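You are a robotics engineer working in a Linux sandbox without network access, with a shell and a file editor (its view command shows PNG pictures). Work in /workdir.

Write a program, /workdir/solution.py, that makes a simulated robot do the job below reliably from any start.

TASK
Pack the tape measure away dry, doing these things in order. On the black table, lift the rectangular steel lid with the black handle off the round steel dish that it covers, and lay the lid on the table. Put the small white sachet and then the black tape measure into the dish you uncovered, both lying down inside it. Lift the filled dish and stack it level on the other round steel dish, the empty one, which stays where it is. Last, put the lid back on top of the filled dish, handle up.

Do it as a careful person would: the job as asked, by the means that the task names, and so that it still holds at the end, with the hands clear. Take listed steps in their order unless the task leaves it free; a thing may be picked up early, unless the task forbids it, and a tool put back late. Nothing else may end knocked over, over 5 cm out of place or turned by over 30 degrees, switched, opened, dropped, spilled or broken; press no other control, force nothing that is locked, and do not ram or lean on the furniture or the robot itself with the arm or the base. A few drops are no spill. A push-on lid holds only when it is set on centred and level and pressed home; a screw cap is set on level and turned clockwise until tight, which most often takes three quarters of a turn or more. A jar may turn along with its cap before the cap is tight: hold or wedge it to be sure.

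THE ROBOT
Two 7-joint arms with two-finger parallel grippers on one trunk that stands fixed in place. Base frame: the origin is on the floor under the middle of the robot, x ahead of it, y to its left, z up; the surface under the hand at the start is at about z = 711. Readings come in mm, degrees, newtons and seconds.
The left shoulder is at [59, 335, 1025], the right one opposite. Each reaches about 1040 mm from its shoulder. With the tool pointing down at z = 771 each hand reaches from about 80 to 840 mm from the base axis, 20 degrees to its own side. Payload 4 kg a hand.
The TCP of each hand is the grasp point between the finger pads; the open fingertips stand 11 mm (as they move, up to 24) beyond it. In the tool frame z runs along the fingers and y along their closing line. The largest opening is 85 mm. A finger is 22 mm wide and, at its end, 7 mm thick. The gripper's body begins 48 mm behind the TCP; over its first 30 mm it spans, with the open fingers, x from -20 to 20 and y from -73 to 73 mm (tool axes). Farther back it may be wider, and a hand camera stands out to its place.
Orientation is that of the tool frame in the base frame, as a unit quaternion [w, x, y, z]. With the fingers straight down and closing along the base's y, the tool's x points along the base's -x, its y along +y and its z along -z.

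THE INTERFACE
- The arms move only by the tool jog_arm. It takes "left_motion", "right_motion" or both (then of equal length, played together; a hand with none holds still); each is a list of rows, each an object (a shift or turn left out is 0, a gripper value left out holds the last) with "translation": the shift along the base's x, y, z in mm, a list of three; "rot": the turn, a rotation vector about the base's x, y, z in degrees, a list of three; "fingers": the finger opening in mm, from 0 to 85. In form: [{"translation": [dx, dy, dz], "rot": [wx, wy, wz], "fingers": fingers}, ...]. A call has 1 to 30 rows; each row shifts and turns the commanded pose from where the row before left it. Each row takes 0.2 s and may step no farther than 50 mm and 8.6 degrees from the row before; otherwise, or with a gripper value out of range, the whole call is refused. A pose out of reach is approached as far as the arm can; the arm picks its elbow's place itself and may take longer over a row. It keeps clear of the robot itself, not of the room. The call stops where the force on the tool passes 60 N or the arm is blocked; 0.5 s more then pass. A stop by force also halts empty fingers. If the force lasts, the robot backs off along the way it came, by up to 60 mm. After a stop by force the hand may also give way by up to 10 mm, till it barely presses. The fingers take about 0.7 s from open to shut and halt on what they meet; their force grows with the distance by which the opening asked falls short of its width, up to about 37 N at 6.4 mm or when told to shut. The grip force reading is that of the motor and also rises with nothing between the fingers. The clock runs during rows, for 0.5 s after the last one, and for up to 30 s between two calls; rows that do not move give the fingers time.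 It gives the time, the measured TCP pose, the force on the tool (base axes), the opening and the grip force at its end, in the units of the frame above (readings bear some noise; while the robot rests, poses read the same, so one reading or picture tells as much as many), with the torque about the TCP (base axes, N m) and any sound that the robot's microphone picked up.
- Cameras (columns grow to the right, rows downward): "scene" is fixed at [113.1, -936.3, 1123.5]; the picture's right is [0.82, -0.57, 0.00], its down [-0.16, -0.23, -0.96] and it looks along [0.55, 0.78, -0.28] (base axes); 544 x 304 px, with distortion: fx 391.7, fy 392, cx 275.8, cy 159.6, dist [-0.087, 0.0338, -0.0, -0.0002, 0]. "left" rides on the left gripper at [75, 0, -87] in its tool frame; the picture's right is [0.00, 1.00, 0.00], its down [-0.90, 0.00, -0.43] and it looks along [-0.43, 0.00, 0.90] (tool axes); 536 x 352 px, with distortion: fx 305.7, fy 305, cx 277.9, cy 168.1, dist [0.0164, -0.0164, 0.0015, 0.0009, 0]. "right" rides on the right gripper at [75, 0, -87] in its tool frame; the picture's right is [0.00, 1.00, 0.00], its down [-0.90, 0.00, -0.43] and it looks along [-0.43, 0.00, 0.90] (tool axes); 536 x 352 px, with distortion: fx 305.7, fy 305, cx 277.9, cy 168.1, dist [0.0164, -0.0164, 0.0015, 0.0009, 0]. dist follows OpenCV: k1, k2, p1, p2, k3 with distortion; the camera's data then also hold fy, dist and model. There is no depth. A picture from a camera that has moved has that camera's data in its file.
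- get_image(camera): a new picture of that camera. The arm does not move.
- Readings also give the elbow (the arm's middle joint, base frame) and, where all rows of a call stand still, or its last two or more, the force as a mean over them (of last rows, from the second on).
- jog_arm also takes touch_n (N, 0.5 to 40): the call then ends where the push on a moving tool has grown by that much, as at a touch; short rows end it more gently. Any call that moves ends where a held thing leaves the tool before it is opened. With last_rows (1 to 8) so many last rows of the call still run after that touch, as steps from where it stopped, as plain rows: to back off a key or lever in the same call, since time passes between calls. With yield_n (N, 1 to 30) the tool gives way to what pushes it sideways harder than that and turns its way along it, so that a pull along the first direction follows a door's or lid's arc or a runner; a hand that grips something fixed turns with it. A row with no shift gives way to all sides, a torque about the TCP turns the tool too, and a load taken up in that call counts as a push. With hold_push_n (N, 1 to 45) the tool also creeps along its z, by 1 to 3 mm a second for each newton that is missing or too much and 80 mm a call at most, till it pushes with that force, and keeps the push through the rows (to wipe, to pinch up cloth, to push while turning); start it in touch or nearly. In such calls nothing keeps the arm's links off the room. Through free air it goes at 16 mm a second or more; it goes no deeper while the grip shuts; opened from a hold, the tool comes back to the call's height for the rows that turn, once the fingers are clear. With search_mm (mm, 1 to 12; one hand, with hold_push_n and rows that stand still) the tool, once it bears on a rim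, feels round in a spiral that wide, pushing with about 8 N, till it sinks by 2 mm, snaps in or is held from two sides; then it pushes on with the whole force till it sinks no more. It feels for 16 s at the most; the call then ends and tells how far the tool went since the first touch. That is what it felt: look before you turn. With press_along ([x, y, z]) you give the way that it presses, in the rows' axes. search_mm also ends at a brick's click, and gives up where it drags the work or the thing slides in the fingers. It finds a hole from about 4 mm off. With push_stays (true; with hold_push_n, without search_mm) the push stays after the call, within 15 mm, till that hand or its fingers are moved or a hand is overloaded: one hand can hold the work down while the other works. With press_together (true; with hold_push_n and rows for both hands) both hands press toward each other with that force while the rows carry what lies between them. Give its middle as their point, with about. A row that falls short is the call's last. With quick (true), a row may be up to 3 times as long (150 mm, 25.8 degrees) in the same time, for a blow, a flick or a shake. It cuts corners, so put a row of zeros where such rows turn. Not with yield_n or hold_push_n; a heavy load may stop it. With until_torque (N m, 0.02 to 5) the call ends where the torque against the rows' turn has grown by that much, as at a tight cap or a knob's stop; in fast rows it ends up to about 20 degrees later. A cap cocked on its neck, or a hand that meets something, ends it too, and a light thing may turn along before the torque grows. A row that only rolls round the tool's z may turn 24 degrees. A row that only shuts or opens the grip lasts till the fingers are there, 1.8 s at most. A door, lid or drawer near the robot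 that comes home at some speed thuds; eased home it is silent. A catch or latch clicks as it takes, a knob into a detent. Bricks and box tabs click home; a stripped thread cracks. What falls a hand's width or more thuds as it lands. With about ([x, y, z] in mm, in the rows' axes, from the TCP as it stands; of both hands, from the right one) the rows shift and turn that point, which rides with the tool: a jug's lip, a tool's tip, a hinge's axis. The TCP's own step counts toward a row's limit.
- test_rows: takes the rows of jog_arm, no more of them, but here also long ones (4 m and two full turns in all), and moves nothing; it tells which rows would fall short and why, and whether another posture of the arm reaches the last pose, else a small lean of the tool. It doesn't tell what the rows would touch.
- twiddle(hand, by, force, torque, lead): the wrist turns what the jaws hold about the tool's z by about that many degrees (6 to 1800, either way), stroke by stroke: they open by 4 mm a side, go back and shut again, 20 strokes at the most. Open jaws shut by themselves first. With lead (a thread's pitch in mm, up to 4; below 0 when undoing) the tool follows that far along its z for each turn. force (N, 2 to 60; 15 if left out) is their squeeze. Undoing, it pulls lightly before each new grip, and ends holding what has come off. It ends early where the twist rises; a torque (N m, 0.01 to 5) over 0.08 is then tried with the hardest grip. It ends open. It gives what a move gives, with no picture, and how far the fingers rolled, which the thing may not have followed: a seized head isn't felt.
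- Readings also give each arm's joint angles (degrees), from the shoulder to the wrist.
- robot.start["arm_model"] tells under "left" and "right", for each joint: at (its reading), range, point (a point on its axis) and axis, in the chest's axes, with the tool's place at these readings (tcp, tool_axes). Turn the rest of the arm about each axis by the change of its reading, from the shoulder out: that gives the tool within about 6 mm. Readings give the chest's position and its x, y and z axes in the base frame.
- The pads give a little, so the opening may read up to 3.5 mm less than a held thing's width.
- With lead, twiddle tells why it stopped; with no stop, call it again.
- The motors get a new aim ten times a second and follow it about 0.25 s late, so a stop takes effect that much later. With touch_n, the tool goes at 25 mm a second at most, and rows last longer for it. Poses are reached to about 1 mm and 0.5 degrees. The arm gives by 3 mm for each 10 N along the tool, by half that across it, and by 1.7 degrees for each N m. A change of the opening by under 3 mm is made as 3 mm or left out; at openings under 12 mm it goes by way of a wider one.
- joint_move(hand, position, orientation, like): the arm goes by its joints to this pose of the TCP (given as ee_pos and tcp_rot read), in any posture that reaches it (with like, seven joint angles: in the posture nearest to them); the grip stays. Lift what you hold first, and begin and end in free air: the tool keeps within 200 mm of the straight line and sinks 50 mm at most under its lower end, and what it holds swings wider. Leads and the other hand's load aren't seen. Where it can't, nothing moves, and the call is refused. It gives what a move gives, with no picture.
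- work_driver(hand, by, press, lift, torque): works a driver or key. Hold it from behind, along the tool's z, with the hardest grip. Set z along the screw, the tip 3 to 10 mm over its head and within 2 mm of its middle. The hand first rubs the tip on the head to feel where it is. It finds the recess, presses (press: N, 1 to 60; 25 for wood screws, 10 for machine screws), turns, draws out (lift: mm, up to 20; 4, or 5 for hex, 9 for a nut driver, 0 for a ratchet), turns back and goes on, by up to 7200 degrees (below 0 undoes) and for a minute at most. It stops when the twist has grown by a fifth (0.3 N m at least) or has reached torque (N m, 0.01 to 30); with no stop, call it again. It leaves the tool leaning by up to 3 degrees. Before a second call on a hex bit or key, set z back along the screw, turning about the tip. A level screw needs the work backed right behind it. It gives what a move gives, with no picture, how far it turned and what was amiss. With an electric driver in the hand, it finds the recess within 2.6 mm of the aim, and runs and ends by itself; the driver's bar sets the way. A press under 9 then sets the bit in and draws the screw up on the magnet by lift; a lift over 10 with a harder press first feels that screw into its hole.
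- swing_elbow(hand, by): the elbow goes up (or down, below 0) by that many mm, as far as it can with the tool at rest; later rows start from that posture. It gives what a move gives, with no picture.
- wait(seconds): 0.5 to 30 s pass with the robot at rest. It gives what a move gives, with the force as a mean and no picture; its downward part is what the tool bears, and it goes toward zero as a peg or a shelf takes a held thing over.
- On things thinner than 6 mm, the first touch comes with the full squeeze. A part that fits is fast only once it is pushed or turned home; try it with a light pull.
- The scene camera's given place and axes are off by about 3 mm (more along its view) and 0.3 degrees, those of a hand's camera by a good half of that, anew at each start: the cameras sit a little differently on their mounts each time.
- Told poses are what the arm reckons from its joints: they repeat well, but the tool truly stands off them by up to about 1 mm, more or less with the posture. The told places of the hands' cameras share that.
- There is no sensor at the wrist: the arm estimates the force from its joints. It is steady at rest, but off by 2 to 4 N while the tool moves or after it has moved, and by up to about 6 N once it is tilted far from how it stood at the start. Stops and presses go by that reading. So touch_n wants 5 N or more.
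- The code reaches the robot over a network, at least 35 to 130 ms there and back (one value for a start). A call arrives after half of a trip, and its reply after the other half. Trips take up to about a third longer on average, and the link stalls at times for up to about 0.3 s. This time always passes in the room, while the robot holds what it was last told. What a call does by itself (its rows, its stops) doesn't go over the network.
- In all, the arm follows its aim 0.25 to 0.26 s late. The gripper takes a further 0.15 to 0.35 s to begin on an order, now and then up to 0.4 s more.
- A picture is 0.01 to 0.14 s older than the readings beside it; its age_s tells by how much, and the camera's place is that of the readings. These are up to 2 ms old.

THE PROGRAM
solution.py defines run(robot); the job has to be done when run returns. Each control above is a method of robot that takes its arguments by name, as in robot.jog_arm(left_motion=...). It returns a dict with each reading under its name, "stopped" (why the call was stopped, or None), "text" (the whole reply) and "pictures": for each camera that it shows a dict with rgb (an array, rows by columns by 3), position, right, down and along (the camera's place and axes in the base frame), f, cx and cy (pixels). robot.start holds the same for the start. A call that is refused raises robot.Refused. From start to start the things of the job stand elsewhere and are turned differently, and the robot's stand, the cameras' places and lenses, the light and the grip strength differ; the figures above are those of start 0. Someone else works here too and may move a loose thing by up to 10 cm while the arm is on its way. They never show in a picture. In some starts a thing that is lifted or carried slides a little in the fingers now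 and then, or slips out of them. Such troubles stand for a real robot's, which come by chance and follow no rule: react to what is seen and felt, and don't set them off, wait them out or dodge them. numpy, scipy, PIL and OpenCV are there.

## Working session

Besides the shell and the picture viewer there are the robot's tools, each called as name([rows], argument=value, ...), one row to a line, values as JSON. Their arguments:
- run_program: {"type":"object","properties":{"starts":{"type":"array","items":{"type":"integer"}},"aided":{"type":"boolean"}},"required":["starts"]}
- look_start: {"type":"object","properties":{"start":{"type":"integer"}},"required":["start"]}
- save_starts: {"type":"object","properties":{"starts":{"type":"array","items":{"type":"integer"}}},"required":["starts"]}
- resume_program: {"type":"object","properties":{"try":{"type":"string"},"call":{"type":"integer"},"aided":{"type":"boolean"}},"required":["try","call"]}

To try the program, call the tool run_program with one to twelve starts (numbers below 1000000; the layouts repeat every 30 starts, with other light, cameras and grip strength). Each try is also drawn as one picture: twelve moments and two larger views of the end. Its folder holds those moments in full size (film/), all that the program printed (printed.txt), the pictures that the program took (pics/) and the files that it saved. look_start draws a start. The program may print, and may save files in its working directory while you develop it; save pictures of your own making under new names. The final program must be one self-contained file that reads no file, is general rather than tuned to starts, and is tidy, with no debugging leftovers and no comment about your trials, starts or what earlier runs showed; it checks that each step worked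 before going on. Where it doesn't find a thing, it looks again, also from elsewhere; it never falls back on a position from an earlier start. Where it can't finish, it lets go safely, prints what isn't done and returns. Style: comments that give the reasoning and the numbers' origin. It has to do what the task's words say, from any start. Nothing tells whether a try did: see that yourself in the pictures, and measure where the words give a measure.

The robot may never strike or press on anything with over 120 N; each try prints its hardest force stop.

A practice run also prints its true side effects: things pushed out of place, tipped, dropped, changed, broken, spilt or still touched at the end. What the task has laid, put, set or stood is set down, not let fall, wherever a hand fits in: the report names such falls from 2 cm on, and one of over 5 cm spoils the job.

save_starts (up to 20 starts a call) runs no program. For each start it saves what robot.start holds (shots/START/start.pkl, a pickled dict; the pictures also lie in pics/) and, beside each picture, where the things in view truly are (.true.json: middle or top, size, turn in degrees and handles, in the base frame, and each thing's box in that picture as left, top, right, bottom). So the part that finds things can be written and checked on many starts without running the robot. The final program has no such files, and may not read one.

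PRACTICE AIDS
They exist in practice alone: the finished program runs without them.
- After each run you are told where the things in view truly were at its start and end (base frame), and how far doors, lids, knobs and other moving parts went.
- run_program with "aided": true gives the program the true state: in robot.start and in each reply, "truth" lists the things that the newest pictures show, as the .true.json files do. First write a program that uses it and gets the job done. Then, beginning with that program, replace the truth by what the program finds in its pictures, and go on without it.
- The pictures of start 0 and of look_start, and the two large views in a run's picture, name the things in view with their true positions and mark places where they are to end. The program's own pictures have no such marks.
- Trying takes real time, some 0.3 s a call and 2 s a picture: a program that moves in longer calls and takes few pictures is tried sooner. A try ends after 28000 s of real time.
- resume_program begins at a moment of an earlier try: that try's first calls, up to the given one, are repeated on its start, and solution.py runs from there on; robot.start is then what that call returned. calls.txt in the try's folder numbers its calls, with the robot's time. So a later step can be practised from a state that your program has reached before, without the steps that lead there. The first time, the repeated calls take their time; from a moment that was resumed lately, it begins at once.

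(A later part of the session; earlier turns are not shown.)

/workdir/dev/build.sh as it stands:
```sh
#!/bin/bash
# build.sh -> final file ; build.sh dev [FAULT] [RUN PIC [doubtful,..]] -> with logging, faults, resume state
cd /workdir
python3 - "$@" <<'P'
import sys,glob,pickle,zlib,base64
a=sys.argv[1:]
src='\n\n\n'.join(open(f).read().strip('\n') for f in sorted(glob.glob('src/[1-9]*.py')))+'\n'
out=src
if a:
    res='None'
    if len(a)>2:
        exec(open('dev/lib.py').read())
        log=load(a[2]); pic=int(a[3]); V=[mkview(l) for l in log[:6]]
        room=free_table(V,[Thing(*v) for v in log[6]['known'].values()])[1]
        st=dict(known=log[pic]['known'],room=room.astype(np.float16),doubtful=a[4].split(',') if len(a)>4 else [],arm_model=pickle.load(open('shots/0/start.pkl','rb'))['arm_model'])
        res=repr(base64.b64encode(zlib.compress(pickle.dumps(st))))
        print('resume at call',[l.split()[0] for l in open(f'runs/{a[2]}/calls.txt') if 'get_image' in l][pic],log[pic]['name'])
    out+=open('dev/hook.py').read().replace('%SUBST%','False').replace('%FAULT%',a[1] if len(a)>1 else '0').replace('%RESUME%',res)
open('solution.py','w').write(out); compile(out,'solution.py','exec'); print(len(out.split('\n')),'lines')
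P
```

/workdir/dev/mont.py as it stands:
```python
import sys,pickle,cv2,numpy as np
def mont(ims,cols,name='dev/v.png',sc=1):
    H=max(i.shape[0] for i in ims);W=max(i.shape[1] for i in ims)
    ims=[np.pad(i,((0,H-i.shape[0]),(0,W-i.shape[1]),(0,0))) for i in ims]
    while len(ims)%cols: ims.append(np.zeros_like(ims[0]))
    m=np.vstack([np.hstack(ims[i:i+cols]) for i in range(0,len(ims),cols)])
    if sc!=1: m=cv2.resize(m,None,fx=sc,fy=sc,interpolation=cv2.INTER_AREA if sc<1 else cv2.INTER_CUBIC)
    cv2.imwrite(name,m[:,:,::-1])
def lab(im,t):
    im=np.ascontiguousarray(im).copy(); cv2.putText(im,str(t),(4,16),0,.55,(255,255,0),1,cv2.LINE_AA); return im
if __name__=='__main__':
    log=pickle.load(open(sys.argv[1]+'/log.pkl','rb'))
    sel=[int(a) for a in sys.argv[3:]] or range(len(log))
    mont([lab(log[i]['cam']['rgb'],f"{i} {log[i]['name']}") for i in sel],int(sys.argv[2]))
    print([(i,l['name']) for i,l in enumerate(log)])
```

run_program(starts=[1020,1021,1022,1023,1024,1025,1026,1027,1028,1029])

```text
start 1020: the program ran to its end; ended at 294 s after 193 calls; force stops 0; side effects: none; picture: runs/028_start1020/film.png
truly, at the start (base frame, mm): parts bath lid middle [586.0, 64.0, 772.0], turned 90.0 degrees; black card table top [666.0, -66.0, 711.0], turned 90.0 degrees; desiccant sachet middle [849.0, -44.0, 713.0], turned 109.0 degrees; steel parts dish middle [586.0, 64.0, 732.0], turned 90.0 degrees; tape measure middle [498.0, -165.0, 728.0], turned -138.0 degrees; steel parts dish middle [876.0, 216.0, 732.0], turned -48.0 degrees; tape lock slide middle [482.0, -142.0, 725.0], slid to 0.0 (shut 0.0, open 6.0); tape hook middle [471.0, -157.0, 725.0], slid to -0.0 (shut 0.0, open 210.0); yellow square head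 middle [388.0, -190.0, 721.0], slid to -0.0 (shut -20.0, open 301.0); mobile phone middle [682.0, -121.0, 716.0], turned 57.0 degrees; combination square middle [381.0, -40.0, 717.0], turned 76.0 degrees; test supply middle [563.0, 540.0, 763.0], turned 90.0 degrees; short bush bracket middle [377.0, -419.0, 780.0], turned to 0.0 degrees (shut 0.0, open 45.0); blue bleed nipple cap middle [627.0, -470.0, 788.0], turned 99.0 degrees; sway bar middle [819.0, -490.0, 757.0], turned 99.0 degrees; loom connector middle [878.0, -320.0, 802.0], turned to -1.1 degrees (shut -15.0, open 60.0)
truly, at the end (base frame, mm): parts bath lid middle [876.0, 217.0, 790.0], turned 160.0 degrees; black card table top [666.0, -66.0, 711.0], turned 90.0 degrees; steel parts dish middle [875.0, 216.0, 746.0], turned 43.0 degrees; tape measure middle [880.0, 196.0, 756.0], turned -167.0 degrees; steel parts dish middle [875.0, 216.0, 732.0], turned -49.0 degrees; short bush bracket middle [377.0, -419.0, 780.0], turned to 0.0 degrees (shut 0.0, open 45.0); blue bleed nipple cap middle [627.0, -470.0, 788.0], turned 99.0 degrees; test supply middle [563.0, 540.0, 763.0], turned 90.0 degrees; far sway bar arm middle [284.0, -543.0, 753.0], turned to -0.0 degrees (shut 0.0, open 25.0); test supply plug middle [417.0, 670.0, 811.0], turned 90.0 degrees; yellow square head middle [388.0, -190.0, 721.0], slid to -0.0 (shut -20.0, open 301.0); sway bar middle [819.0, -490.0, 757.0], turned 99.0 degrees
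truly, parts that move: tape lock slide slides from 0 (shut) to 6 (open) mm: 0 at the start, 0 to 0 on the way, 0 at the end; tape hook slides from 0 (shut) to 210 (open) mm: -0 at the start, -0 to -0 on the way, -0 at the end; yellow square head slides from -20 (shut) to 301 (open) mm: -0 at the start, -0 to -0 on the way, -0 at the end; short bush bracket turns from 0 (shut) to 45 (open) degrees: 0 at the start, 0 to 0 on the way, 0 at the end; loom connector turns from -15 (shut) to 60 (open) degrees: -1.1 at the start, -1.1 to -1.1 on the way, -1.1 at the end; far sway bar arm turns from 0 (shut) to 25 (open) degrees: -0 at the start, -0 to -0 on the way, -0 at the end; square lock nut turns from 0 (shut) to 180 (open) degrees: 180 at the start, 180 to 180 on the way, 180 at the end; phone volume key slides from 0 (shut) to 1 (open) mm: -0 at the start, -0 to -0 on the way, -0 at the end
The tape measure is packed away.

start 1021: the program ran to its end; ended at 372 s after 260 calls; force stops 0; side effects: none; picture: runs/028_start1021/film.png
truly, at the start (base frame, mm): parts bath lid middle [536.0, 64.0, 772.0], turned 90.0 degrees; black card table top [616.0, -66.0, 711.0], turned 90.0 degrees; desiccant sachet middle [844.0, 206.0, 713.0], turned -13.0 degrees; steel parts dish middle [536.0, 64.0, 732.0], turned 90.0 degrees; tape measure middle [487.0, -159.0, 728.0], turned 118.0 degrees; steel parts dish middle [638.0, 280.0, 732.0], turned 24.0 degrees; tape lock slide middle [513.0, -149.0, 725.0], slid to 0.0 (shut 0.0, open 6.0); tape hook middle [502.0, -135.0, 725.0], slid to -0.0 (shut 0.0, open 210.0); mobile phone middle [632.0, -121.0, 716.0], turned 57.0 degrees; yellow square head middle [338.0, -190.0, 721.0], slid to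 0.0 (shut -20.0, open 301.0); combination square middle [331.0, -40.0, 717.0], turned 76.0 degrees; sway bar middle [769.0, -490.0, 757.0], turned 99.0 degrees; short bush bracket middle [327.0, -419.0, 780.0], turned to 0.0 degrees (shut 0.0, open 45.0); loom connector middle [828.0, -320.0, 802.0], turned to -1.1 degrees (shut -15.0, open 60.0); test supply middle [513.0, 540.0, 763.0], turned 90.0 degrees
truly, at the end (base frame, mm): parts bath lid middle [639.0, 278.0, 791.0], turned 120.0 degrees; black card table top [616.0, -66.0, 711.0], turned 90.0 degrees; steel parts dish middle [638.0, 280.0, 746.0], turned 54.0 degrees; steel parts dish middle [638.0, 280.0, 732.0], turned 24.0 degrees; short bush bracket middle [327.0, -419.0, 780.0], turned to 0.0 degrees (shut 0.0, open 45.0); blue bleed nipple cap middle [577.0, -470.0, 788.0], turned 99.0 degrees; test supply middle [513.0, 540.0, 763.0], turned 90.0 degrees; test supply plug middle [367.0, 670.0, 811.0], turned 90.0 degrees; far sway bar arm middle [234.0, -543.0, 753.0], turned to -0.0 degrees (shut 0.0, open 25.0); yellow square head middle [338.0, -190.0, 721.0], slid to 0.0 (shut -20.0, open 301.0); test supply power key middle [595.0, 576.0, 738.0], slid to -0.0 (shut 0.0, open 2.0); sway bar middle [769.0, -490.0, 757.0], turned 99.0 degrees; red test probe middle [750.0, 497.0, 722.0], turned -90.0 degrees
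truly, parts that move: tape lock slide slides from 0 (shut) to 6 (open) mm: 0 at the start, 0 to 0 on the way, 0 at the end; tape hook slides from 0 (shut) to 210 (open) mm: -0 at the start, -0 to -0 on the way, -0 at the end; yellow square head slides from -20 (shut) to 301 (open) mm: 0 at the start, 0 to 0 on the way, 0 at the end; short bush bracket turns from 0 (shut) to 45 (open) degrees: 0 at the start, 0 to 0 on the way, 0 at the end; loom connector turns from -15 (shut) to 60 (open) degrees: -1.1 at the start, -1.1 to -1.1 on the way, -1.1 at the end; far sway bar arm turns from 0 (shut) to 25 (open) degrees: -0 at the start, -0 to -0 on the way, -0 at the end; square lock nut turns from 0 (shut) to 180 (open) degrees: 180 at the start, 180 to 180 on the way, 180 at the end; test supply power key slides from 0 (shut) to 2 (open) mm: -0 at the start, -0 to -0 on the way, -0 at the end
Trouble: the dish slid in the fingers.
Trouble: the dish slid in the fingers.
Trouble: the dish slipped out of the fingers.
The tape measure is packed away.

start 1022: the program ran to its end; ended at 274 s after 183 calls; force stops 0; side effects: none; picture: runs/028_start1022/film.png
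truly, at the start (base frame, mm): parts bath lid middle [536.0, 64.0, 772.0], turned 90.0 degrees; black card table top [616.0, -66.0, 711.0], turned 90.0 degrees; desiccant sachet middle [759.0, 11.0, 713.0], turned 169.0 degrees; steel parts dish middle [536.0, 64.0, 732.0], turned 90.0 degrees; tape measure middle [469.0, -102.0, 728.0], turned -138.0 degrees; steel parts dish middle [860.0, 174.0, 732.0], turned -100.0 degrees; test supply middle [513.0, 540.0, 763.0], turned 90.0 degrees; tape hook middle [442.0, -94.0, 725.0], slid to -0.0 (shut 0.0, open 210.0); tape lock slide middle [453.0, -79.0, 725.0], slid to 0.0 (shut 0.0, open 6.0); square lock nut middle [329.0, -179.0, 724.0], turned to 180.0 degrees (shut 0.0, open 180.0); yellow square head middle [338.0, -190.0, 721.0], slid to -0.0 (shut -20.0, open 301.0); combination square middle [331.0, -40.0, 717.0], turned 76.0 degrees; mobile phone middle [632.0, -121.0, 716.0], turned 57.0 degrees; red test probe middle [750.0, 497.0, 722.0], turned -90.0 degrees; short bush bracket middle [327.0, -419.0, 780.0], turned to 0.0 degrees (shut 0.0, open 45.0); test supply plug middle [367.0, 670.0, 811.0], turned 90.0 degrees
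truly, at the end (base frame, mm): parts bath lid middle [860.0, 177.0, 790.0], turned 170.0 degrees; black card table top [616.0, -66.0, 711.0], turned 90.0 degrees; steel parts dish middle [861.0, 174.0, 746.0], turned -178.0 degrees; tape measure middle [837.0, 173.0, 756.0], turned 96.0 degrees; steel parts dish middle [860.0, 174.0, 732.0], turned -100.0 degrees; short bush bracket middle [327.0, -419.0, 780.0], turned to 0.0 degrees (shut 0.0, open 45.0); blue bleed nipple cap middle [577.0, -470.0, 788.0], turned 99.0 degrees; test supply middle [513.0, 540.0, 763.0], turned 90.0 degrees; test supply plug middle [367.0, 670.0, 811.0], turned 90.0 degrees; far sway bar arm middle [234.0, -543.0, 753.0], turned to -0.0 degrees (shut 0.0, open 25.0); yellow square head middle [338.0, -190.0, 721.0], slid to -0.0 (shut -20.0, open 301.0); sway bar middle [769.0, -490.0, 757.0], turned 99.0 degrees; red test probe middle [750.0, 497.0, 722.0], turned -90.0 degrees
truly, parts that move: tape hook slides from 0 (shut) to 210 (open) mm: -0 at the start, -0 to -0 on the way, -0 at the end; tape lock slide slides from 0 (shut) to 6 (open) mm: 0 at the start, 0 to 0 on the way, 0 at the end; square lock nut turns from 0 (shut) to 180 (open) degrees: 180 at the start, 180 to 180 on the way, 180 at the end; yellow square head slides from -20 (shut) to 301 (open) mm: -0 at the start, -0 to -0 on the way, -0 at the end; short bush bracket turns from 0 (shut) to 45 (open) degrees: 0 at the start, 0 to 0 on the way, 0 at the end; far sway bar arm turns from 0 (shut) to 25 (open) degrees: -0 at the start, -0 to -0 on the way, -0 at the end; loom connector turns from -15 (shut) to 60 (open) degrees: -1.1 at the start, -1.1 to -1.1 on the way, -1.1 at the end; caliper slider slides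 from 0 (shut) to 150 (open) mm: 55 at the start, 55 to 55 on the way, 55 at the end
The tape measure is packed away.

start 1023: the program ran to its end; ended at 490 s after 324 calls; force stops 0; side effects: none; picture: runs/028_start1023/film.png
truly, at the start (base frame, mm): parts bath lid middle [536.0, 114.0, 772.0], turned 90.0 degrees; black card table top [616.0, -16.0, 711.0], turned 90.0 degrees; desiccant sachet middle [943.0, 81.0, 713.0], turned -141.0 degrees; steel parts dish middle [536.0, 114.0, 732.0], turned 90.0 degrees; tape measure middle [456.0, -119.0, 728.0], turned 7.0 degrees; steel parts dish middle [711.0, 142.0, 732.0], turned -13.0 degrees; tape hook middle [474.0, -141.0, 725.0], slid to -0.0 (shut 0.0, open 210.0); tape lock slide middle [456.0, -147.0, 725.0], slid to 0.0 (shut 0.0, open 6.0); mobile phone middle [632.0, -71.0, 716.0], turned 57.0 degrees; yellow square head middle [338.0, -140.0, 721.0], slid to 0.0 (shut -20.0, open 301.0); sway bar middle [769.0, -440.0, 757.0], turned 99.0 degrees; combination square middle [331.0, 10.0, 717.0], turned 76.0 degrees; short bush bracket middle [327.0, -369.0, 780.0], turned to 0.0 degrees (shut 0.0, open 45.0); loom connector middle [828.0, -270.0, 802.0], turned to -1.1 degrees (shut -15.0, open 60.0); loom tail middle [873.0, -322.0, 800.0], turned to 0.0 degrees (shut -50.0, open 50.0)
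truly, at the end (base frame, mm): parts bath lid middle [711.0, 142.0, 791.0], turned 120.0 degrees; black card table top [616.0, -16.0, 711.0], turned 90.0 degrees; steel parts dish middle [711.0, 142.0, 746.0], turned 95.0 degrees; steel parts dish middle [711.0, 142.0, 732.0], turned -13.0 degrees; short bush bracket middle [327.0, -369.0, 780.0], turned to 0.0 degrees (shut 0.0, open 45.0); blue bleed nipple cap middle [577.0, -420.0, 788.0], turned 99.0 degrees; test supply middle [513.0, 590.0, 763.0], turned 90.0 degrees; far sway bar arm middle [234.0, -493.0, 753.0], turned to -0.0 degrees (shut 0.0, open 25.0); test supply plug middle [367.0, 720.0, 811.0], turned 90.0 degrees; sway bar middle [769.0, -440.0, 757.0], turned 99.0 degrees; yellow square head middle [338.0, -140.0, 721.0], slid to 0.0 (shut -20.0, open 301.0)
truly, parts that move: tape hook slides from 0 (shut) to 210 (open) mm: -0 at the start, -0 to -0 on the way, -0 at the end; tape lock slide slides from 0 (shut) to 6 (open) mm: 0 at the start, 0 to 0 on the way, 0 at the end; yellow square head slides from -20 (shut) to 301 (open) mm: 0 at the start, 0 to 0 on the way, 0 at the end; short bush bracket turns from 0 (shut) to 45 (open) degrees: 0 at the start, 0 to 0 on the way, 0 at the end; loom connector turns from -15 (shut) to 60 (open) degrees: -1.1 at the start, -1.1 to -1.1 on the way, -1.1 at the end; loom tail turns from -50 (shut) to 50 (open) degrees: 0 at the start, 0 to 0 on the way, 0 at the end; far sway bar arm turns from 0 (shut) to 25 (open) degrees: -0 at the start, -0 to -0 on the way, -0 at the end; square lock nut turns from 0 (shut) to 180 (open) degrees: 180 at the start, 180 to 180 on the way, 180 at the end
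Trouble: the sachet does not stay in one place.
Trouble: the sachet does not stay in one place.
Trouble: the tape slipped out of the fingers.
The tape measure is packed away.

start 1024: the program ran to its end; ended at 278 s after 189 calls; force stops 0; side effects: none; picture: runs/028_start1024/film.png
truly, at the start (base frame, mm): parts bath lid middle [586.0, 64.0, 772.0], turned 90.0 degrees; black card table top [666.0, -66.0, 711.0], turned 90.0 degrees; desiccant sachet middle [912.0, -19.0, 713.0], turned 39.0 degrees; steel parts dish middle [586.0, 64.0, 732.0], turned 90.0 degrees; tape measure middle [495.0, -71.0, 728.0], turned 134.0 degrees; steel parts dish middle [772.0, 164.0, 732.0], turned 60.0 degrees; tape lock slide middle [517.0, -54.0, 725.0], slid to 0.0 (shut 0.0, open 6.0); yellow square head middle [388.0, -190.0, 721.0], slid to -0.0 (shut -20.0, open 301.0); tape hook middle [502.0, -44.0, 725.0], slid to -0.0 (shut 0.0, open 210.0); test supply middle [563.0, 540.0, 763.0], turned 90.0 degrees; mobile phone middle [682.0, -121.0, 716.0], turned 57.0 degrees; short bush bracket middle [377.0, -419.0, 780.0], turned to 0.0 degrees (shut 0.0, open 45.0); combination square middle [381.0, -40.0, 717.0], turned 76.0 degrees; sway bar middle [819.0, -490.0, 757.0], turned 99.0 degrees; test supply power key middle [645.0, 576.0, 738.0], slid to -0.0 (shut 0.0, open 2.0)
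truly, at the end (base frame, mm): parts bath lid middle [773.0, 162.0, 790.0], turned -180.0 degrees; black card table top [666.0, -66.0, 711.0], turned 90.0 degrees; steel parts dish middle [772.0, 165.0, 746.0], turned 94.0 degrees; tape measure middle [774.0, 143.0, 756.0], turned -174.0 degrees; steel parts dish middle [772.0, 165.0, 732.0], turned 61.0 degrees; short bush bracket middle [377.0, -419.0, 780.0], turned to 0.0 degrees (shut 0.0, open 45.0); blue bleed nipple cap middle [627.0, -470.0, 788.0], turned 99.0 degrees; test supply middle [563.0, 540.0, 763.0], turned 90.0 degrees; far sway bar arm middle [284.0, -543.0, 753.0], turned to -0.0 degrees (shut 0.0, open 25.0); test supply plug middle [417.0, 670.0, 811.0], turned 90.0 degrees; yellow square head middle [388.0, -190.0, 721.0], slid to -0.0 (shut -20.0, open 301.0); test supply power key middle [645.0, 576.0, 738.0], slid to -0.0 (shut 0.0, open 2.0); sway bar middle [819.0, -490.0, 757.0], turned 99.0 degrees
truly, parts that move: tape lock slide slides from 0 (shut) to 6 (open) mm: 0 at the start, 0 to 0 on the way, 0 at the end; yellow square head slides from -20 (shut) to 301 (open) mm: -0 at the start, -0 to -0 on the way, -0 at the end; tape hook slides from 0 (shut) to 210 (open) mm: -0 at the start, -0 to -0 on the way, -0 at the end; short bush bracket turns from 0 (shut) to 45 (open) degrees: 0 at the start, 0 to 0 on the way, 0 at the end; test supply power key slides from 0 (shut) to 2 (open) mm: -0 at the start, -0 to -0 on the way, -0 at the end; far sway bar arm turns from 0 (shut) to 25 (open) degrees: -0 at the start, -0 to -0 on the way, -0 at the end; square lock nut turns from 0 (shut) to 180 (open) degrees: 180 at the start, 180 to 180 on the way, 180 at the end; phone volume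 key slides from 0 (shut) to 1 (open) mm: -0 at the start, -0 to -0 on the way, -0 at the end
The tape measure is packed away.

start 1025: the program ran to its end; ended at 280 s after 184 calls; force stops 0; side effects: none; picture: runs/028_start1025/film.png
truly, at the start (base frame, mm): parts bath lid middle [586.0, 113.0, 772.0], turned 90.0 degrees; black card table top [666.0, -16.0, 711.0], turned 90.0 degrees; desiccant sachet middle [811.0, 92.0, 713.0], turned 44.0 degrees; steel parts dish middle [586.0, 113.0, 732.0], turned 90.0 degrees; tape measure middle [482.0, -36.0, 728.0], turned -94.0 degrees; steel parts dish middle [946.0, 238.0, 732.0], turned -80.0 degrees; square lock nut middle [379.0, -129.0, 724.0], turned to 180.0 degrees (shut 0.0, open 180.0); yellow square head middle [388.0, -140.0, 721.0], slid to -0.0 (shut -20.0, open 301.0); tape hook middle [457.0, -49.0, 725.0], slid to -0.0 (shut 0.0, open 210.0); tape lock slide middle [454.0, -31.0, 725.0], slid to 0.0 (shut 0.0, open 6.0); combination square middle [381.0, 10.0, 717.0], turned 76.0 degrees; short bush bracket middle [377.0, -369.0, 780.0], turned to 0.0 degrees (shut 0.0, open 45.0); mobile phone middle [681.0, -71.0, 716.0], turned 57.0 degrees; test supply middle [563.0, 590.0, 763.0], turned 90.0 degrees; blue bleed nipple cap middle [627.0, -420.0, 788.0], turned 99.0 degrees
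truly, at the end (base frame, mm): parts bath lid middle [949.0, 238.0, 790.0], turned -150.0 degrees; black card table top [666.0, -16.0, 711.0], turned 90.0 degrees; steel parts dish middle [946.0, 238.0, 746.0], turned 65.0 degrees; tape measure middle [937.0, 222.0, 756.0], turned 156.0 degrees; steel parts dish middle [946.0, 238.0, 732.0], turned -80.0 degrees; short bush bracket middle [377.0, -369.0, 780.0], turned to 0.0 degrees (shut 0.0, open 45.0); blue bleed nipple cap middle [627.0, -420.0, 788.0], turned 99.0 degrees; far sway bar arm middle [284.0, -494.0, 753.0], turned to -0.0 degrees (shut 0.0, open 25.0); test supply middle [563.0, 590.0, 763.0], turned 90.0 degrees; test supply plug middle [417.0, 720.0, 811.0], turned 90.0 degrees; yellow square head middle [388.0, -140.0, 721.0], slid to -0.0 (shut -20.0, open 301.0); sway bar middle [818.0, -440.0, 757.0], turned 99.0 degrees
truly, parts that move: square lock nut turns from 0 (shut) to 180 (open) degrees: 180 at the start, 180 to 180 on the way, 180 at the end; yellow square head slides from -20 (shut) to 301 (open) mm: -0 at the start, -0 to -0 on the way, -0 at the end; tape hook slides from 0 (shut) to 210 (open) mm: -0 at the start, -0 to -0 on the way, -0 at the end; tape lock slide slides from 0 (shut) to 6 (open) mm: 0 at the start, 0 to 0 on the way, 0 at the end; short bush bracket turns from 0 (shut) to 45 (open) degrees: 0 at the start, 0 to 0 on the way, 0 at the end; far sway bar arm turns from 0 (shut) to 25 (open) degrees: -0 at the start, -0 to -0 on the way, -0 at the end; phone power key slides from 0 (shut) to 1 (open) mm: -0 at the start, -0 to -0 on the way, -0 at the end; phone volume key slides from 0 (shut) to 1 (open) mm: -0 at the start, -0 to -0 on the way, -0 at the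 end
The tape measure is packed away.

start 1026: the program ran to its end; ended at 266 s after 181 calls; force stops 0; side effects: none; picture: runs/028_start1026/film.png
truly, at the start (base frame, mm): parts bath lid middle [586.0, 63.0, 772.0], turned 90.0 degrees; black card table top [666.0, -66.0, 711.0], turned 90.0 degrees; desiccant sachet middle [898.0, 115.0, 713.0], turned 130.0 degrees; steel parts dish middle [586.0, 63.0, 732.0], turned 90.0 degrees; tape measure middle [507.0, -135.0, 728.0], turned 118.0 degrees; steel parts dish middle [535.0, 276.0, 732.0], turned 65.0 degrees; tape lock slide middle [533.0, -125.0, 725.0], slid to 0.0 (shut 0.0, open 6.0); tape hook middle [522.0, -111.0, 725.0], slid to -0.0 (shut 0.0, open 210.0); yellow square head middle [388.0, -190.0, 721.0], slid to 0.0 (shut -20.0, open 301.0); mobile phone middle [681.0, -121.0, 716.0], turned 57.0 degrees; combination square middle [381.0, -40.0, 717.0], turned 76.0 degrees; short bush bracket middle [377.0, -419.0, 780.0], turned to 0.0 degrees (shut 0.0, open 45.0); sway bar middle [818.0, -490.0, 757.0], turned 99.0 degrees; test supply middle [563.0, 540.0, 763.0], turned 90.0 degrees; loom connector middle [878.0, -320.0, 802.0], turned to -1.1 degrees (shut -15.0, open 60.0)
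truly, at the end (base frame, mm): parts bath lid middle [541.0, 274.0, 792.0], turned 90.0 degrees; black card table top [666.0, -66.0, 711.0], turned 90.0 degrees; steel parts dish middle [537.0, 276.0, 748.0], turned 73.0 degrees; steel parts dish middle [536.0, 276.0, 732.0], turned 66.0 degrees; short bush bracket middle [377.0, -419.0, 780.0], turned to 0.0 degrees (shut 0.0, open 45.0); blue bleed nipple cap middle [627.0, -470.0, 788.0], turned 99.0 degrees; test supply middle [563.0, 540.0, 763.0], turned 90.0 degrees; far sway bar arm middle [284.0, -544.0, 753.0], turned to -0.0 degrees (shut 0.0, open 25.0); test supply plug middle [417.0, 670.0, 811.0], turned 90.0 degrees; yellow square head middle [388.0, -190.0, 721.0], slid to 0.0 (shut -20.0, open 301.0); test supply cord middle [447.0, 643.0, 731.0]; test supply power key middle [645.0, 576.0, 738.0], slid to -0.0 (shut 0.0, open 2.0); sway bar middle [818.0, -490.0, 757.0], turned 99.0 degrees
truly, parts that move: tape lock slide slides from 0 (shut) to 6 (open) mm: 0 at the start, 0 to 0 on the way, 0 at the end; tape hook slides from 0 (shut) to 210 (open) mm: -0 at the start, -0 to -0 on the way, -0 at the end; yellow square head slides from -20 (shut) to 301 (open) mm: 0 at the start, 0 to 0 on the way, 0 at the end; short bush bracket turns from 0 (shut) to 45 (open) degrees: 0 at the start, 0 to 0 on the way, 0 at the end; loom connector turns from -15 (shut) to 60 (open) degrees: -1.1 at the start, -1.1 to -1.1 on the way, -1.1 at the end; far sway bar arm turns from 0 (shut) to 25 (open) degrees: -0 at the start, -0 to -0 on the way, -0 at the end; square lock nut turns from 0 (shut) to 180 (open) degrees: 180 at the start, 180 to 180 on the way, 180 at the end; test supply power key slides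 from 0 (shut) to 2 (open) mm: -0 at the start, -0 to -0 on the way, -0 at the end
The tape measure is packed away.

start 1027: the program ran to its end; ended at 351 s after 212 calls; force stops 0; side effects: none; picture: runs/028_start1027/film.png
truly, at the start (base frame, mm): parts bath lid middle [814.0, 36.0, 772.0], turned -90.0 degrees; black card table top [734.0, 166.0, 711.0], turned -90.0 degrees; desiccant sachet middle [380.0, 142.0, 713.0], turned -15.0 degrees; steel parts dish middle [814.0, 36.0, 732.0], turned -90.0 degrees; tape measure middle [876.0, 175.0, 728.0], turned 22.0 degrees; steel parts dish middle [472.0, -103.0, 732.0], turned -61.0 degrees; loom connector middle [522.0, 420.0, 802.0], turned to -1.1 degrees (shut -15.0, open 60.0); loom tail middle [477.0, 473.0, 800.0], turned to 0.0 degrees (shut -50.0, open 50.0); long bush bracket middle [368.0, 415.0, 768.0], turned to -0.0 degrees (shut 0.0, open 60.0); caliper slider middle [447.0, 247.0, 719.0], slid to 55.0 (shut 0.0, open 150.0); dial caliper middle [429.0, 255.0, 714.0], turned -170.0 degrees; caliper lock screw middle [437.0, 225.0, 716.0], turned to 0.0 degrees (shut 0.0, open 120.0); caliper thumb wheel middle [417.0, 255.0, 715.0], turned to 573.0 degrees (shut -20.0, open 1600.0); sway bar middle [582.0, 590.0, 757.0], turned -81.0 degrees; phone power key middle [674.0, 224.0, 717.0], slid to -0.0 (shut 0.0, open 1.0); phone volume key middle [701.0, 266.0, 717.0], slid to -0.0 (shut 0.0, open 1.0)
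truly, at the end (base frame, mm): parts bath lid middle [473.0, -100.0, 791.0], turned -40.0 degrees; black card table top [734.0, 166.0, 711.0], turned -90.0 degrees; desiccant sachet middle [457.0, -66.0, 741.0], turned -59.0 degrees; steel parts dish middle [474.0, -104.0, 746.0], turned -110.0 degrees; tape measure middle [480.0, -104.0, 756.0], turned 107.0 degrees; steel parts dish middle [474.0, -103.0, 732.0], turned -62.0 degrees; loom tail middle [477.0, 473.0, 800.0], turned to 0.0 degrees (shut -50.0, open 50.0); loom connector middle [522.0, 420.0, 802.0], turned to -1.1 degrees (shut -15.0, open 60.0); long bush bracket middle [368.0, 415.0, 768.0], turned to -0.0 degrees (shut 0.0, open 60.0); caliper slider middle [447.0, 247.0, 719.0], slid to 55.0 (shut 0.0, open 150.0); dial caliper middle [429.0, 255.0, 714.0], turned -170.0 degrees; sway bar middle [582.0, 590.0, 757.0], turned -81.0 degrees; red test probe middle [600.0, -397.0, 722.0], turned 90.0 degrees; tape hook middle [499.0, -83.0, 753.0], slid to -0.0 (shut 0.0, open 210.0); two-core probe lead middle [668.0, -558.0, 714.0]; phone power key middle [674.0, 224.0, 717.0], slid to -0.0 (shut 0.0, open 1.0)
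truly, parts that move: loom connector turns from -15 (shut) to 60 (open) degrees: -1.1 at the start, -1.1 to -1.1 on the way, -1.1 at the end; loom tail turns from -50 (shut) to 50 (open) degrees: 0 at the start, 0 to 0 on the way, 0 at the end; long bush bracket turns from 0 (shut) to 60 (open) degrees: -0 at the start, -0 to -0 on the way, -0 at the end; caliper slider slides from 0 (shut) to 150 (open) mm: 55 at the start, 55 to 55 on the way, 55 at the end; caliper lock screw turns from 0 (shut) to 120 (open) degrees: 0 at the start, 0 to 0 on the way, 0 at the end; caliper thumb wheel turns from -20 (shut) to 1600 (open) degrees: 573 at the start, 573 to 573 on the way, 573 at the end; phone power key slides from 0 (shut) to 1 (open) mm: -0 at the start, -0 to -0 on the way, -0 at the end; phone volume key slides from 0 (shut) to 1 (open) mm: -0 at the start, -0 to -0 on the way, -0 at the end
Trouble: the dish slipped out of the fingers.
The tape measure is packed away.

start 1028: the program ran to its end; ended at 272 s after 178 calls; force stops 0; side effects: none; picture: runs/028_start1028/film.png
truly, at the start (base frame, mm): parts bath lid middle [636.0, 113.0, 772.0], turned 90.0 degrees; black card table top [716.0, -16.0, 711.0], turned 90.0 degrees; desiccant sachet middle [943.0, 71.0, 713.0], turned 56.0 degrees; steel parts dish middle [636.0, 113.0, 732.0], turned 90.0 degrees; tape measure middle [593.0, -35.0, 728.0], turned -81.0 degrees; steel parts dish middle [884.0, 275.0, 732.0], turned 59.0 degrees; tape hook middle [572.0, -53.0, 725.0], slid to -0.0 (shut 0.0, open 210.0); tape lock slide middle [565.0, -36.0, 725.0], slid to 0.0 (shut 0.0, open 6.0); square lock nut middle [429.0, -129.0, 724.0], turned to 180.0 degrees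 (shut 0.0, open 180.0); yellow square head middle [438.0, -140.0, 721.0], slid to 0.0 (shut -20.0, open 301.0); combination square middle [431.0, 10.0, 717.0], turned 76.0 degrees; mobile phone middle [731.0, -71.0, 716.0], turned 57.0 degrees; test supply middle [613.0, 590.0, 763.0], turned 90.0 degrees; short bush bracket middle [427.0, -369.0, 780.0], turned to 0.0 degrees (shut 0.0, open 45.0); blue bleed nipple cap middle [677.0, -420.0, 788.0], turned 99.0 degrees; sway bar middle [868.0, -440.0, 757.0], turned 99.0 degrees
truly, at the end (base frame, mm): parts bath lid middle [883.0, 268.0, 790.0], turned -129.0 degrees; black card table top [716.0, -16.0, 711.0], turned 90.0 degrees; steel parts dish middle [883.0, 274.0, 746.0], turned 84.0 degrees; steel parts dish middle [883.0, 274.0, 732.0], turned 59.0 degrees; short bush bracket middle [427.0, -369.0, 780.0], turned to 0.0 degrees (shut 0.0, open 45.0); far sway bar arm middle [334.0, -494.0, 753.0], turned to -0.0 degrees (shut 0.0, open 25.0); blue bleed nipple cap middle [677.0, -420.0, 788.0], turned 99.0 degrees; test supply middle [613.0, 590.0, 763.0], turned 90.0 degrees; yellow square head middle [438.0, -140.0, 721.0], slid to 0.0 (shut -20.0, open 301.0); square lock nut middle [429.0, -129.0, 724.0], turned to 180.0 degrees (shut 0.0, open 180.0); test supply cord middle [497.0, 693.0, 731.0]
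truly, parts that move: tape hook slides from 0 (shut) to 210 (open) mm: -0 at the start, -0 to -0 on the way, -0 at the end; tape lock slide slides from 0 (shut) to 6 (open) mm: 0 at the start, 0 to 0 on the way, 0 at the end; square lock nut turns from 0 (shut) to 180 (open) degrees: 180 at the start, 180 to 180 on the way, 180 at the end; yellow square head slides from -20 (shut) to 301 (open) mm: 0 at the start, 0 to 0 on the way, 0 at the end; short bush bracket turns from 0 (shut) to 45 (open) degrees: 0 at the start, 0 to 0 on the way, 0 at the end; far sway bar arm turns from 0 (shut) to 25 (open) degrees: -0 at the start, -0 to -0 on the way, -0 at the end; loom connector turns from -15 (shut) to 60 (open) degrees: -1.1 at the start, -1.1 to -1.1 on the way, -1.1 at the end; phone volume key slides from 0 (shut) to 1 (open) mm: -0 at the start, -0 to -0 on the way, -0 at the end
The tape measure is packed away.

start 1029: the program ran to its end; ended at 266 s after 176 calls; force stops 0; side effects: none; picture: runs/028_start1029/film.png
truly, at the start (base frame, mm): parts bath lid middle [586.0, 64.0, 772.0], turned 90.0 degrees; black card table top [666.0, -66.0, 711.0], turned 90.0 degrees; desiccant sachet middle [725.0, 112.0, 713.0], turned 155.0 degrees; steel parts dish middle [586.0, 64.0, 732.0], turned 90.0 degrees; tape measure middle [485.0, -129.0, 728.0], turned -86.0 degrees; steel parts dish middle [886.0, 169.0, 732.0], turned -156.0 degrees; tape hook middle [462.0, -145.0, 725.0], slid to -0.0 (shut 0.0, open 210.0); tape lock slide middle [457.0, -127.0, 725.0], slid to 0.0 (shut 0.0, open 6.0); yellow square head middle [388.0, -190.0, 721.0], slid to -0.0 (shut -20.0, open 301.0); short bush bracket middle [377.0,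 -419.0, 780.0], turned to 0.0 degrees (shut 0.0, open 45.0); mobile phone middle [682.0, -121.0, 716.0], turned 57.0 degrees; combination square middle [381.0, -40.0, 717.0], turned 76.0 degrees; test supply middle [563.0, 540.0, 763.0], turned 90.0 degrees; sway bar middle [819.0, -490.0, 757.0], turned 99.0 degrees; loom connector middle [878.0, -320.0, 802.0], turned to -1.1 degrees (shut -15.0, open 60.0); test supply power key middle [645.0, 576.0, 738.0], slid to -0.0 (shut 0.0, open 2.0)
truly, at the end (base frame, mm): parts bath lid middle [890.0, 164.0, 790.0], turned -120.0 degrees; black card table top [666.0, -66.0, 711.0], turned 90.0 degrees; steel parts dish middle [886.0, 169.0, 746.0], turned 51.0 degrees; steel parts dish middle [886.0, 169.0, 732.0], turned -156.0 degrees; short bush bracket middle [377.0, -419.0, 780.0], turned to 0.0 degrees (shut 0.0, open 45.0); blue bleed nipple cap middle [627.0, -470.0, 788.0], turned 99.0 degrees; test supply middle [563.0, 540.0, 763.0], turned 90.0 degrees; far sway bar arm middle [284.0, -543.0, 753.0], turned to -0.0 degrees (shut 0.0, open 25.0); test supply plug middle [417.0, 670.0, 811.0], turned 90.0 degrees; yellow square head middle [388.0, -190.0, 721.0], slid to -0.0 (shut -20.0, open 301.0); test supply power key middle [645.0, 576.0, 738.0], slid to -0.0 (shut 0.0, open 2.0); sway bar middle [819.0, -490.0, 757.0], turned 99.0 degrees
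truly, parts that move: tape hook slides from 0 (shut) to 210 (open) mm: -0 at the start, -0 to -0 on the way, -0 at the end; tape lock slide slides from 0 (shut) to 6 (open) mm: 0 at the start, 0 to 0 on the way, 0 at the end; yellow square head slides from -20 (shut) to 301 (open) mm: -0 at the start, -0 to -0 on the way, -0 at the end; short bush bracket turns from 0 (shut) to 45 (open) degrees: 0 at the start, 0 to 0 on the way, 0 at the end; loom connector turns from -15 (shut) to 60 (open) degrees: -1.1 at the start, -1.1 to -1.1 on the way, -1.1 at the end; test supply power key slides from 0 (shut) to 2 (open) mm: -0 at the start, -0 to -0 on the way, -0 at the end; far sway bar arm turns from 0 (shut) to 25 (open) degrees: -0 at the start, -0 to -0 on the way, -0 at the end; square lock nut turns from 0 (shut) to 180 (open) degrees: 180 at the start, 180 to 180 on the way, 180 at the end
The tape measure is packed away.
```

View /workdir/runs/028_start1026/film.png

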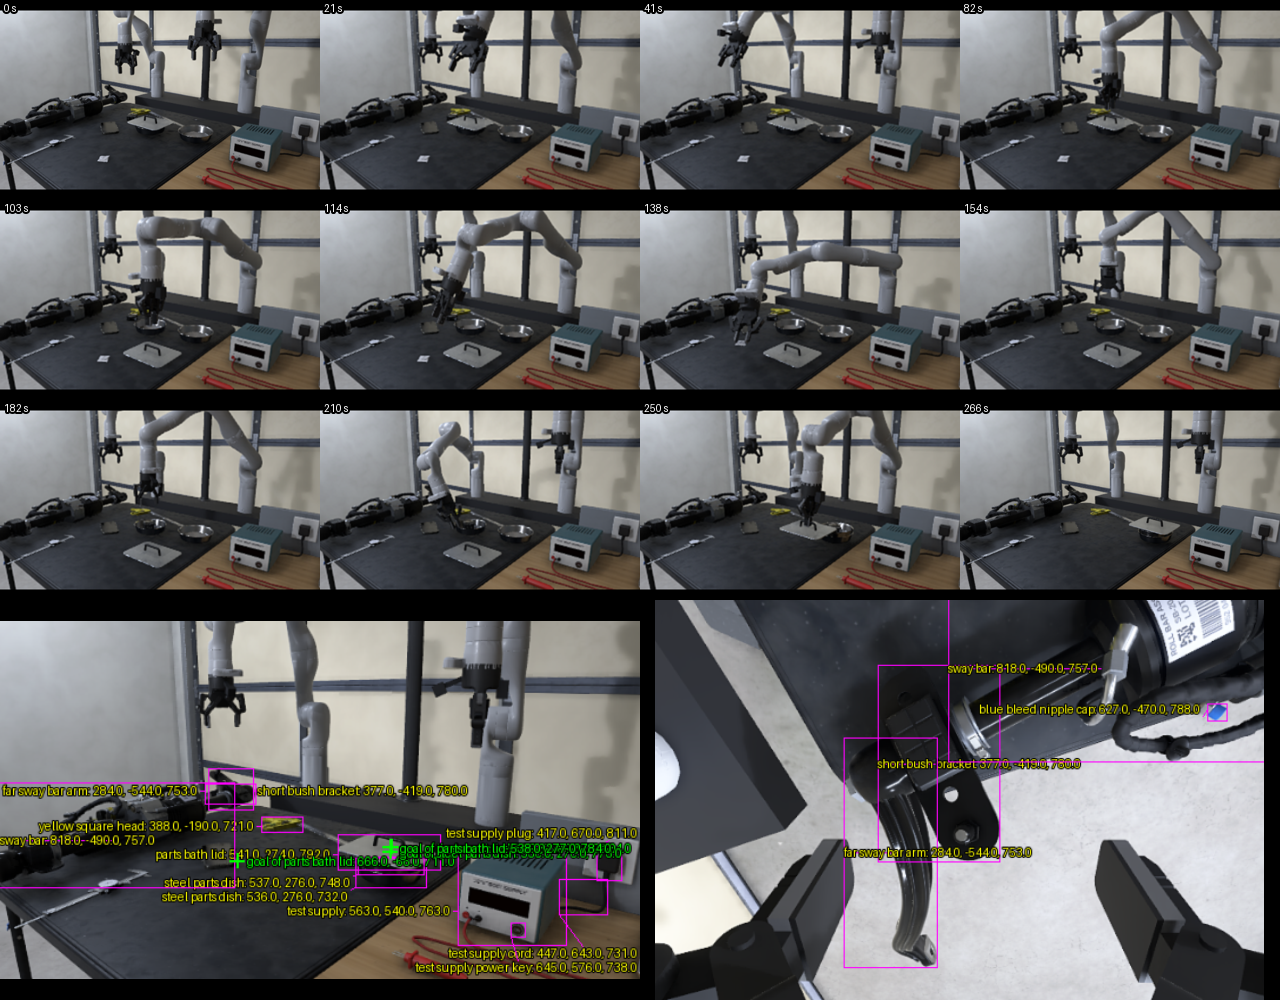

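View /workdir/runs/028_start1023/film.png

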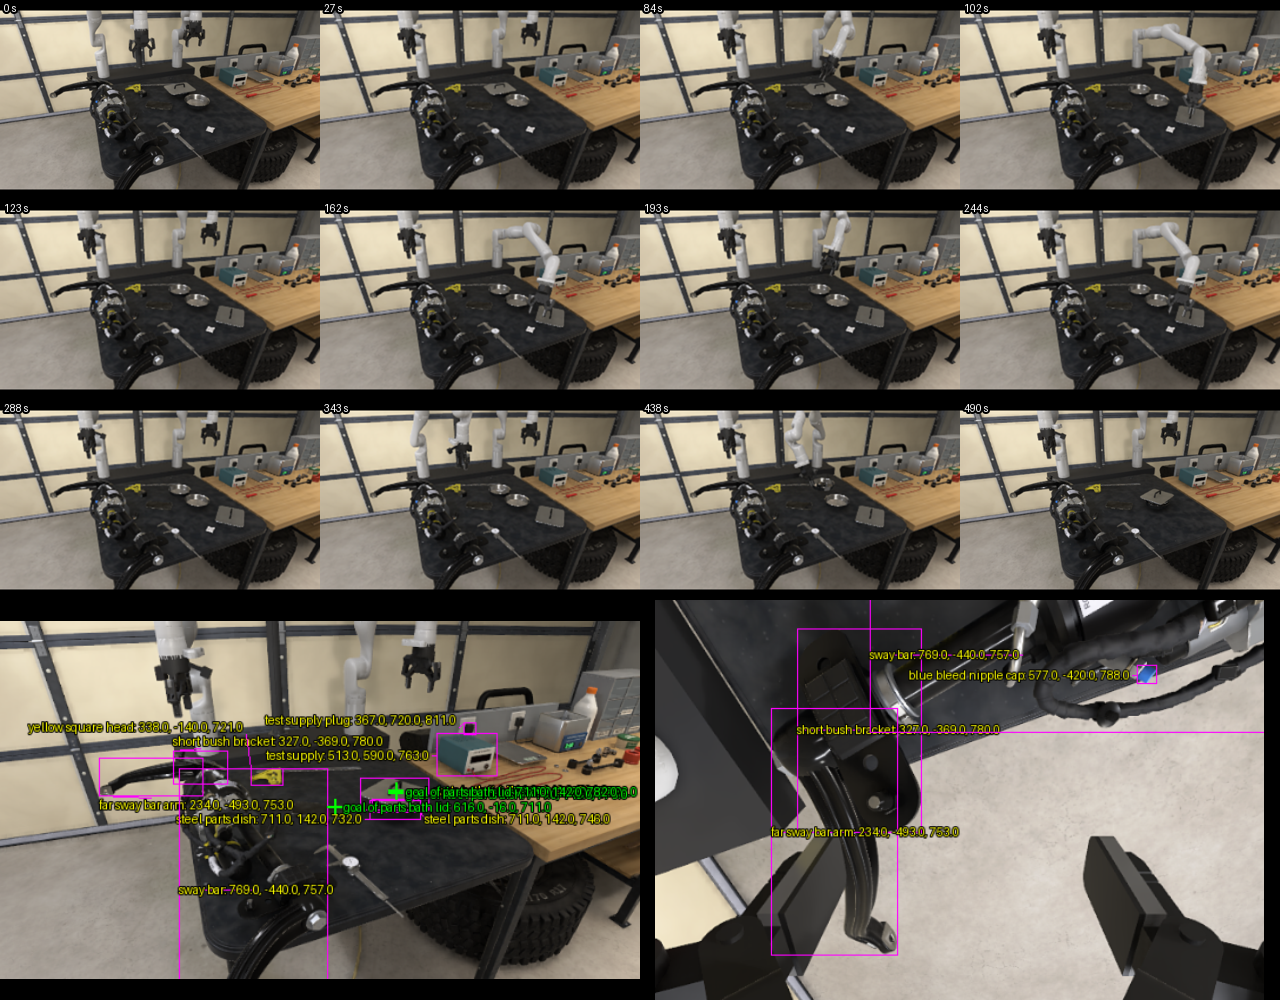

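```bash
cd /workdir && ls runs/028_start1023 runs/028_start1023/film; ls runs/028_start1023/pics | head -8; ls runs/028_start1023/pics | wc -l; cat dev/sh.py; cat dev/replay.py; cat dev/lib.py
```

```text
runs/028_start1023:
calls.txt
film
film.png
pics
printed.txt
solution.py

runs/028_start1023/film:
00_0s.png
01_27s.png
02_84s.png
03_102s.png
04_123s.png
05_162s.png
06_193s.png
07_244s.png
08_288s.png
09_343s.png
10_438s.png
11_490s.png
000_left.json
000_left.png
000_right.json
000_right.png
000_scene.json
000_scene.png
006_left.json
006_left.png
142
# sh.py cols run:idx,idx ... [known] : pictures with the logged 'known' things (green) and truth (red)
exec(open('/workdir/dev/lib.py').read())
ims=[]
for a in sys.argv[2:]:
    r,idx=a.split(':'); log=load(r)
    for i in idx.split(','):
        l=log[int(i)]; ims.append(lab(l['cam']['rgb'],f"{r[4:]} #{i} {l['name'][-28:]}"))
mont(ims,int(sys.argv[1]),sc=float(os.environ.get('SC',1)))
# replay.py RUN... : run the present Scene.locate on logged pictures
exec(open('/workdir/dev/lib.py').read())
def cmp(th,T):
    T=[t for t in T if t.kind==th.kind]
    if not T: return ' (no truth)'
    c=th.to_base(HH[th.kind]*UP)-HH[th.kind]*UP; t=min(T,key=lambda t:np.linalg.norm(t.at-c)); dy=wrap(th.yaw-t.yaw,SHAPES[t.kind].period)
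    return f" err{c-t.at} dyaw{dy:.0f} tilt{th.tilt:.1f}/{t.score}"+(' BAD' if np.linalg.norm(c-t.at)>6 or abs(dy)>8 or abs(t.score-th.tilt)>3 else '')
for r in sys.argv[1:]:
    log=load(r); V=[mkview(l) for l in log[:6]]; T=[t for l in log[:6] for t in truths(l['truth'] or [])]
    sc=Scene(None)
    for n in ('lid','spare','sachet','tape'):
        t0=time.time(); ok=sc.locate(n,V,True); print(r[4:],'survey',n,ok and f"s{sc.known[n].score:.2f}"+cmp(sc.known[n],T),'%.1fs'%(time.time()-t0))
    for i,l in enumerate(log[6:],6):
        nm=l['name']; names=[]
        if 'reach_for' in nm: names=[nm.split('transfer:')[1].split('/')[0]]
        elif 'seek:' in nm: names=[nm.split('seek:')[1].split('/')[0]]
        elif nm.startswith('pack') and 'look_at' in nm: names=['dish',nm.split(':')[1].split('/')[0]]
        elif nm=='stack/look_at': names=['dish','tape','sachet']
        elif nm in('uncover/look_at','cover/look_at'): names=['lid']
        sc=Scene(None); sc.known={k:Thing(*v) for k,v in l['known'].items()}
        for t in sc.known.values(): t.score=1
        for n in names:
            t0=time.time(); ok=sc.locate(n,[mkview(l)]); print('  ',i,nm[-22:],n,ok and f"s{sc.known[n].score:.2f}"+cmp(sc.known[n],truths(l['truth'] or [])),'%.1fs'%(time.time()-t0))
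import pickle,json,time,sys,glob,os
sys.path.insert(0,'/workdir/dev')
from mont import mont,lab
exec(''.join(open(f).read() for f in sorted(glob.glob('/workdir/src/[1-9]*.py'))))
np.set_printoptions(suppress=True,precision=1,linewidth=200)
KIND={'parts bath lid':'lid','steel parts dish':'dish','desiccant sachet':'sachet','tape measure':'tape'}
HH={'lid':19,'dish':21,'sachet':2,'tape':16.5}
def truths(tr,kind=None):
    return [replace(Thing(KIND[t['name']],np.array(t['centre'])-HH[KIND[t['name']]]*UP,t['yaw']),score=t['tilt']) for t in tr if t['name'] in KIND and kind in (None,KIND[t['name']])]
def mkview(l):
    if 'pose' in l: return View(l['cam'],l['pose'][:3],tool_axes(l['pose']),l['w'])
    return View(l['cam'],l['p'],l['R'],l['w'])
def load(r): return pickle.load(open(f'/workdir/runs/{r}/log.pkl','rb'))
def draw(v,things,im=None,col=(0,255,0),mask=True):
    if im is None:
        im=v.rgb.astype(np.uint8).copy()
        if mask: im[v.clear==0,0]=np.minimum(255,im[v.clear==0,0].astype(int)+60)
    for t in things:
        if t is None: continue
        for u in v.project(t.to_base(SHAPES[t.kind].edges[:,:3])):
            if 0<=u[0]<im.shape[1]-1 and 0<=u[1]<im.shape[0]-1: im[int(round(u[1])),int(round(u[0]))]=col
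    return im
```

```bash
cd /workdir && cp solution.py dev/final_v1.py && dev/build.sh dev 0
```

```text
1814 lines
```

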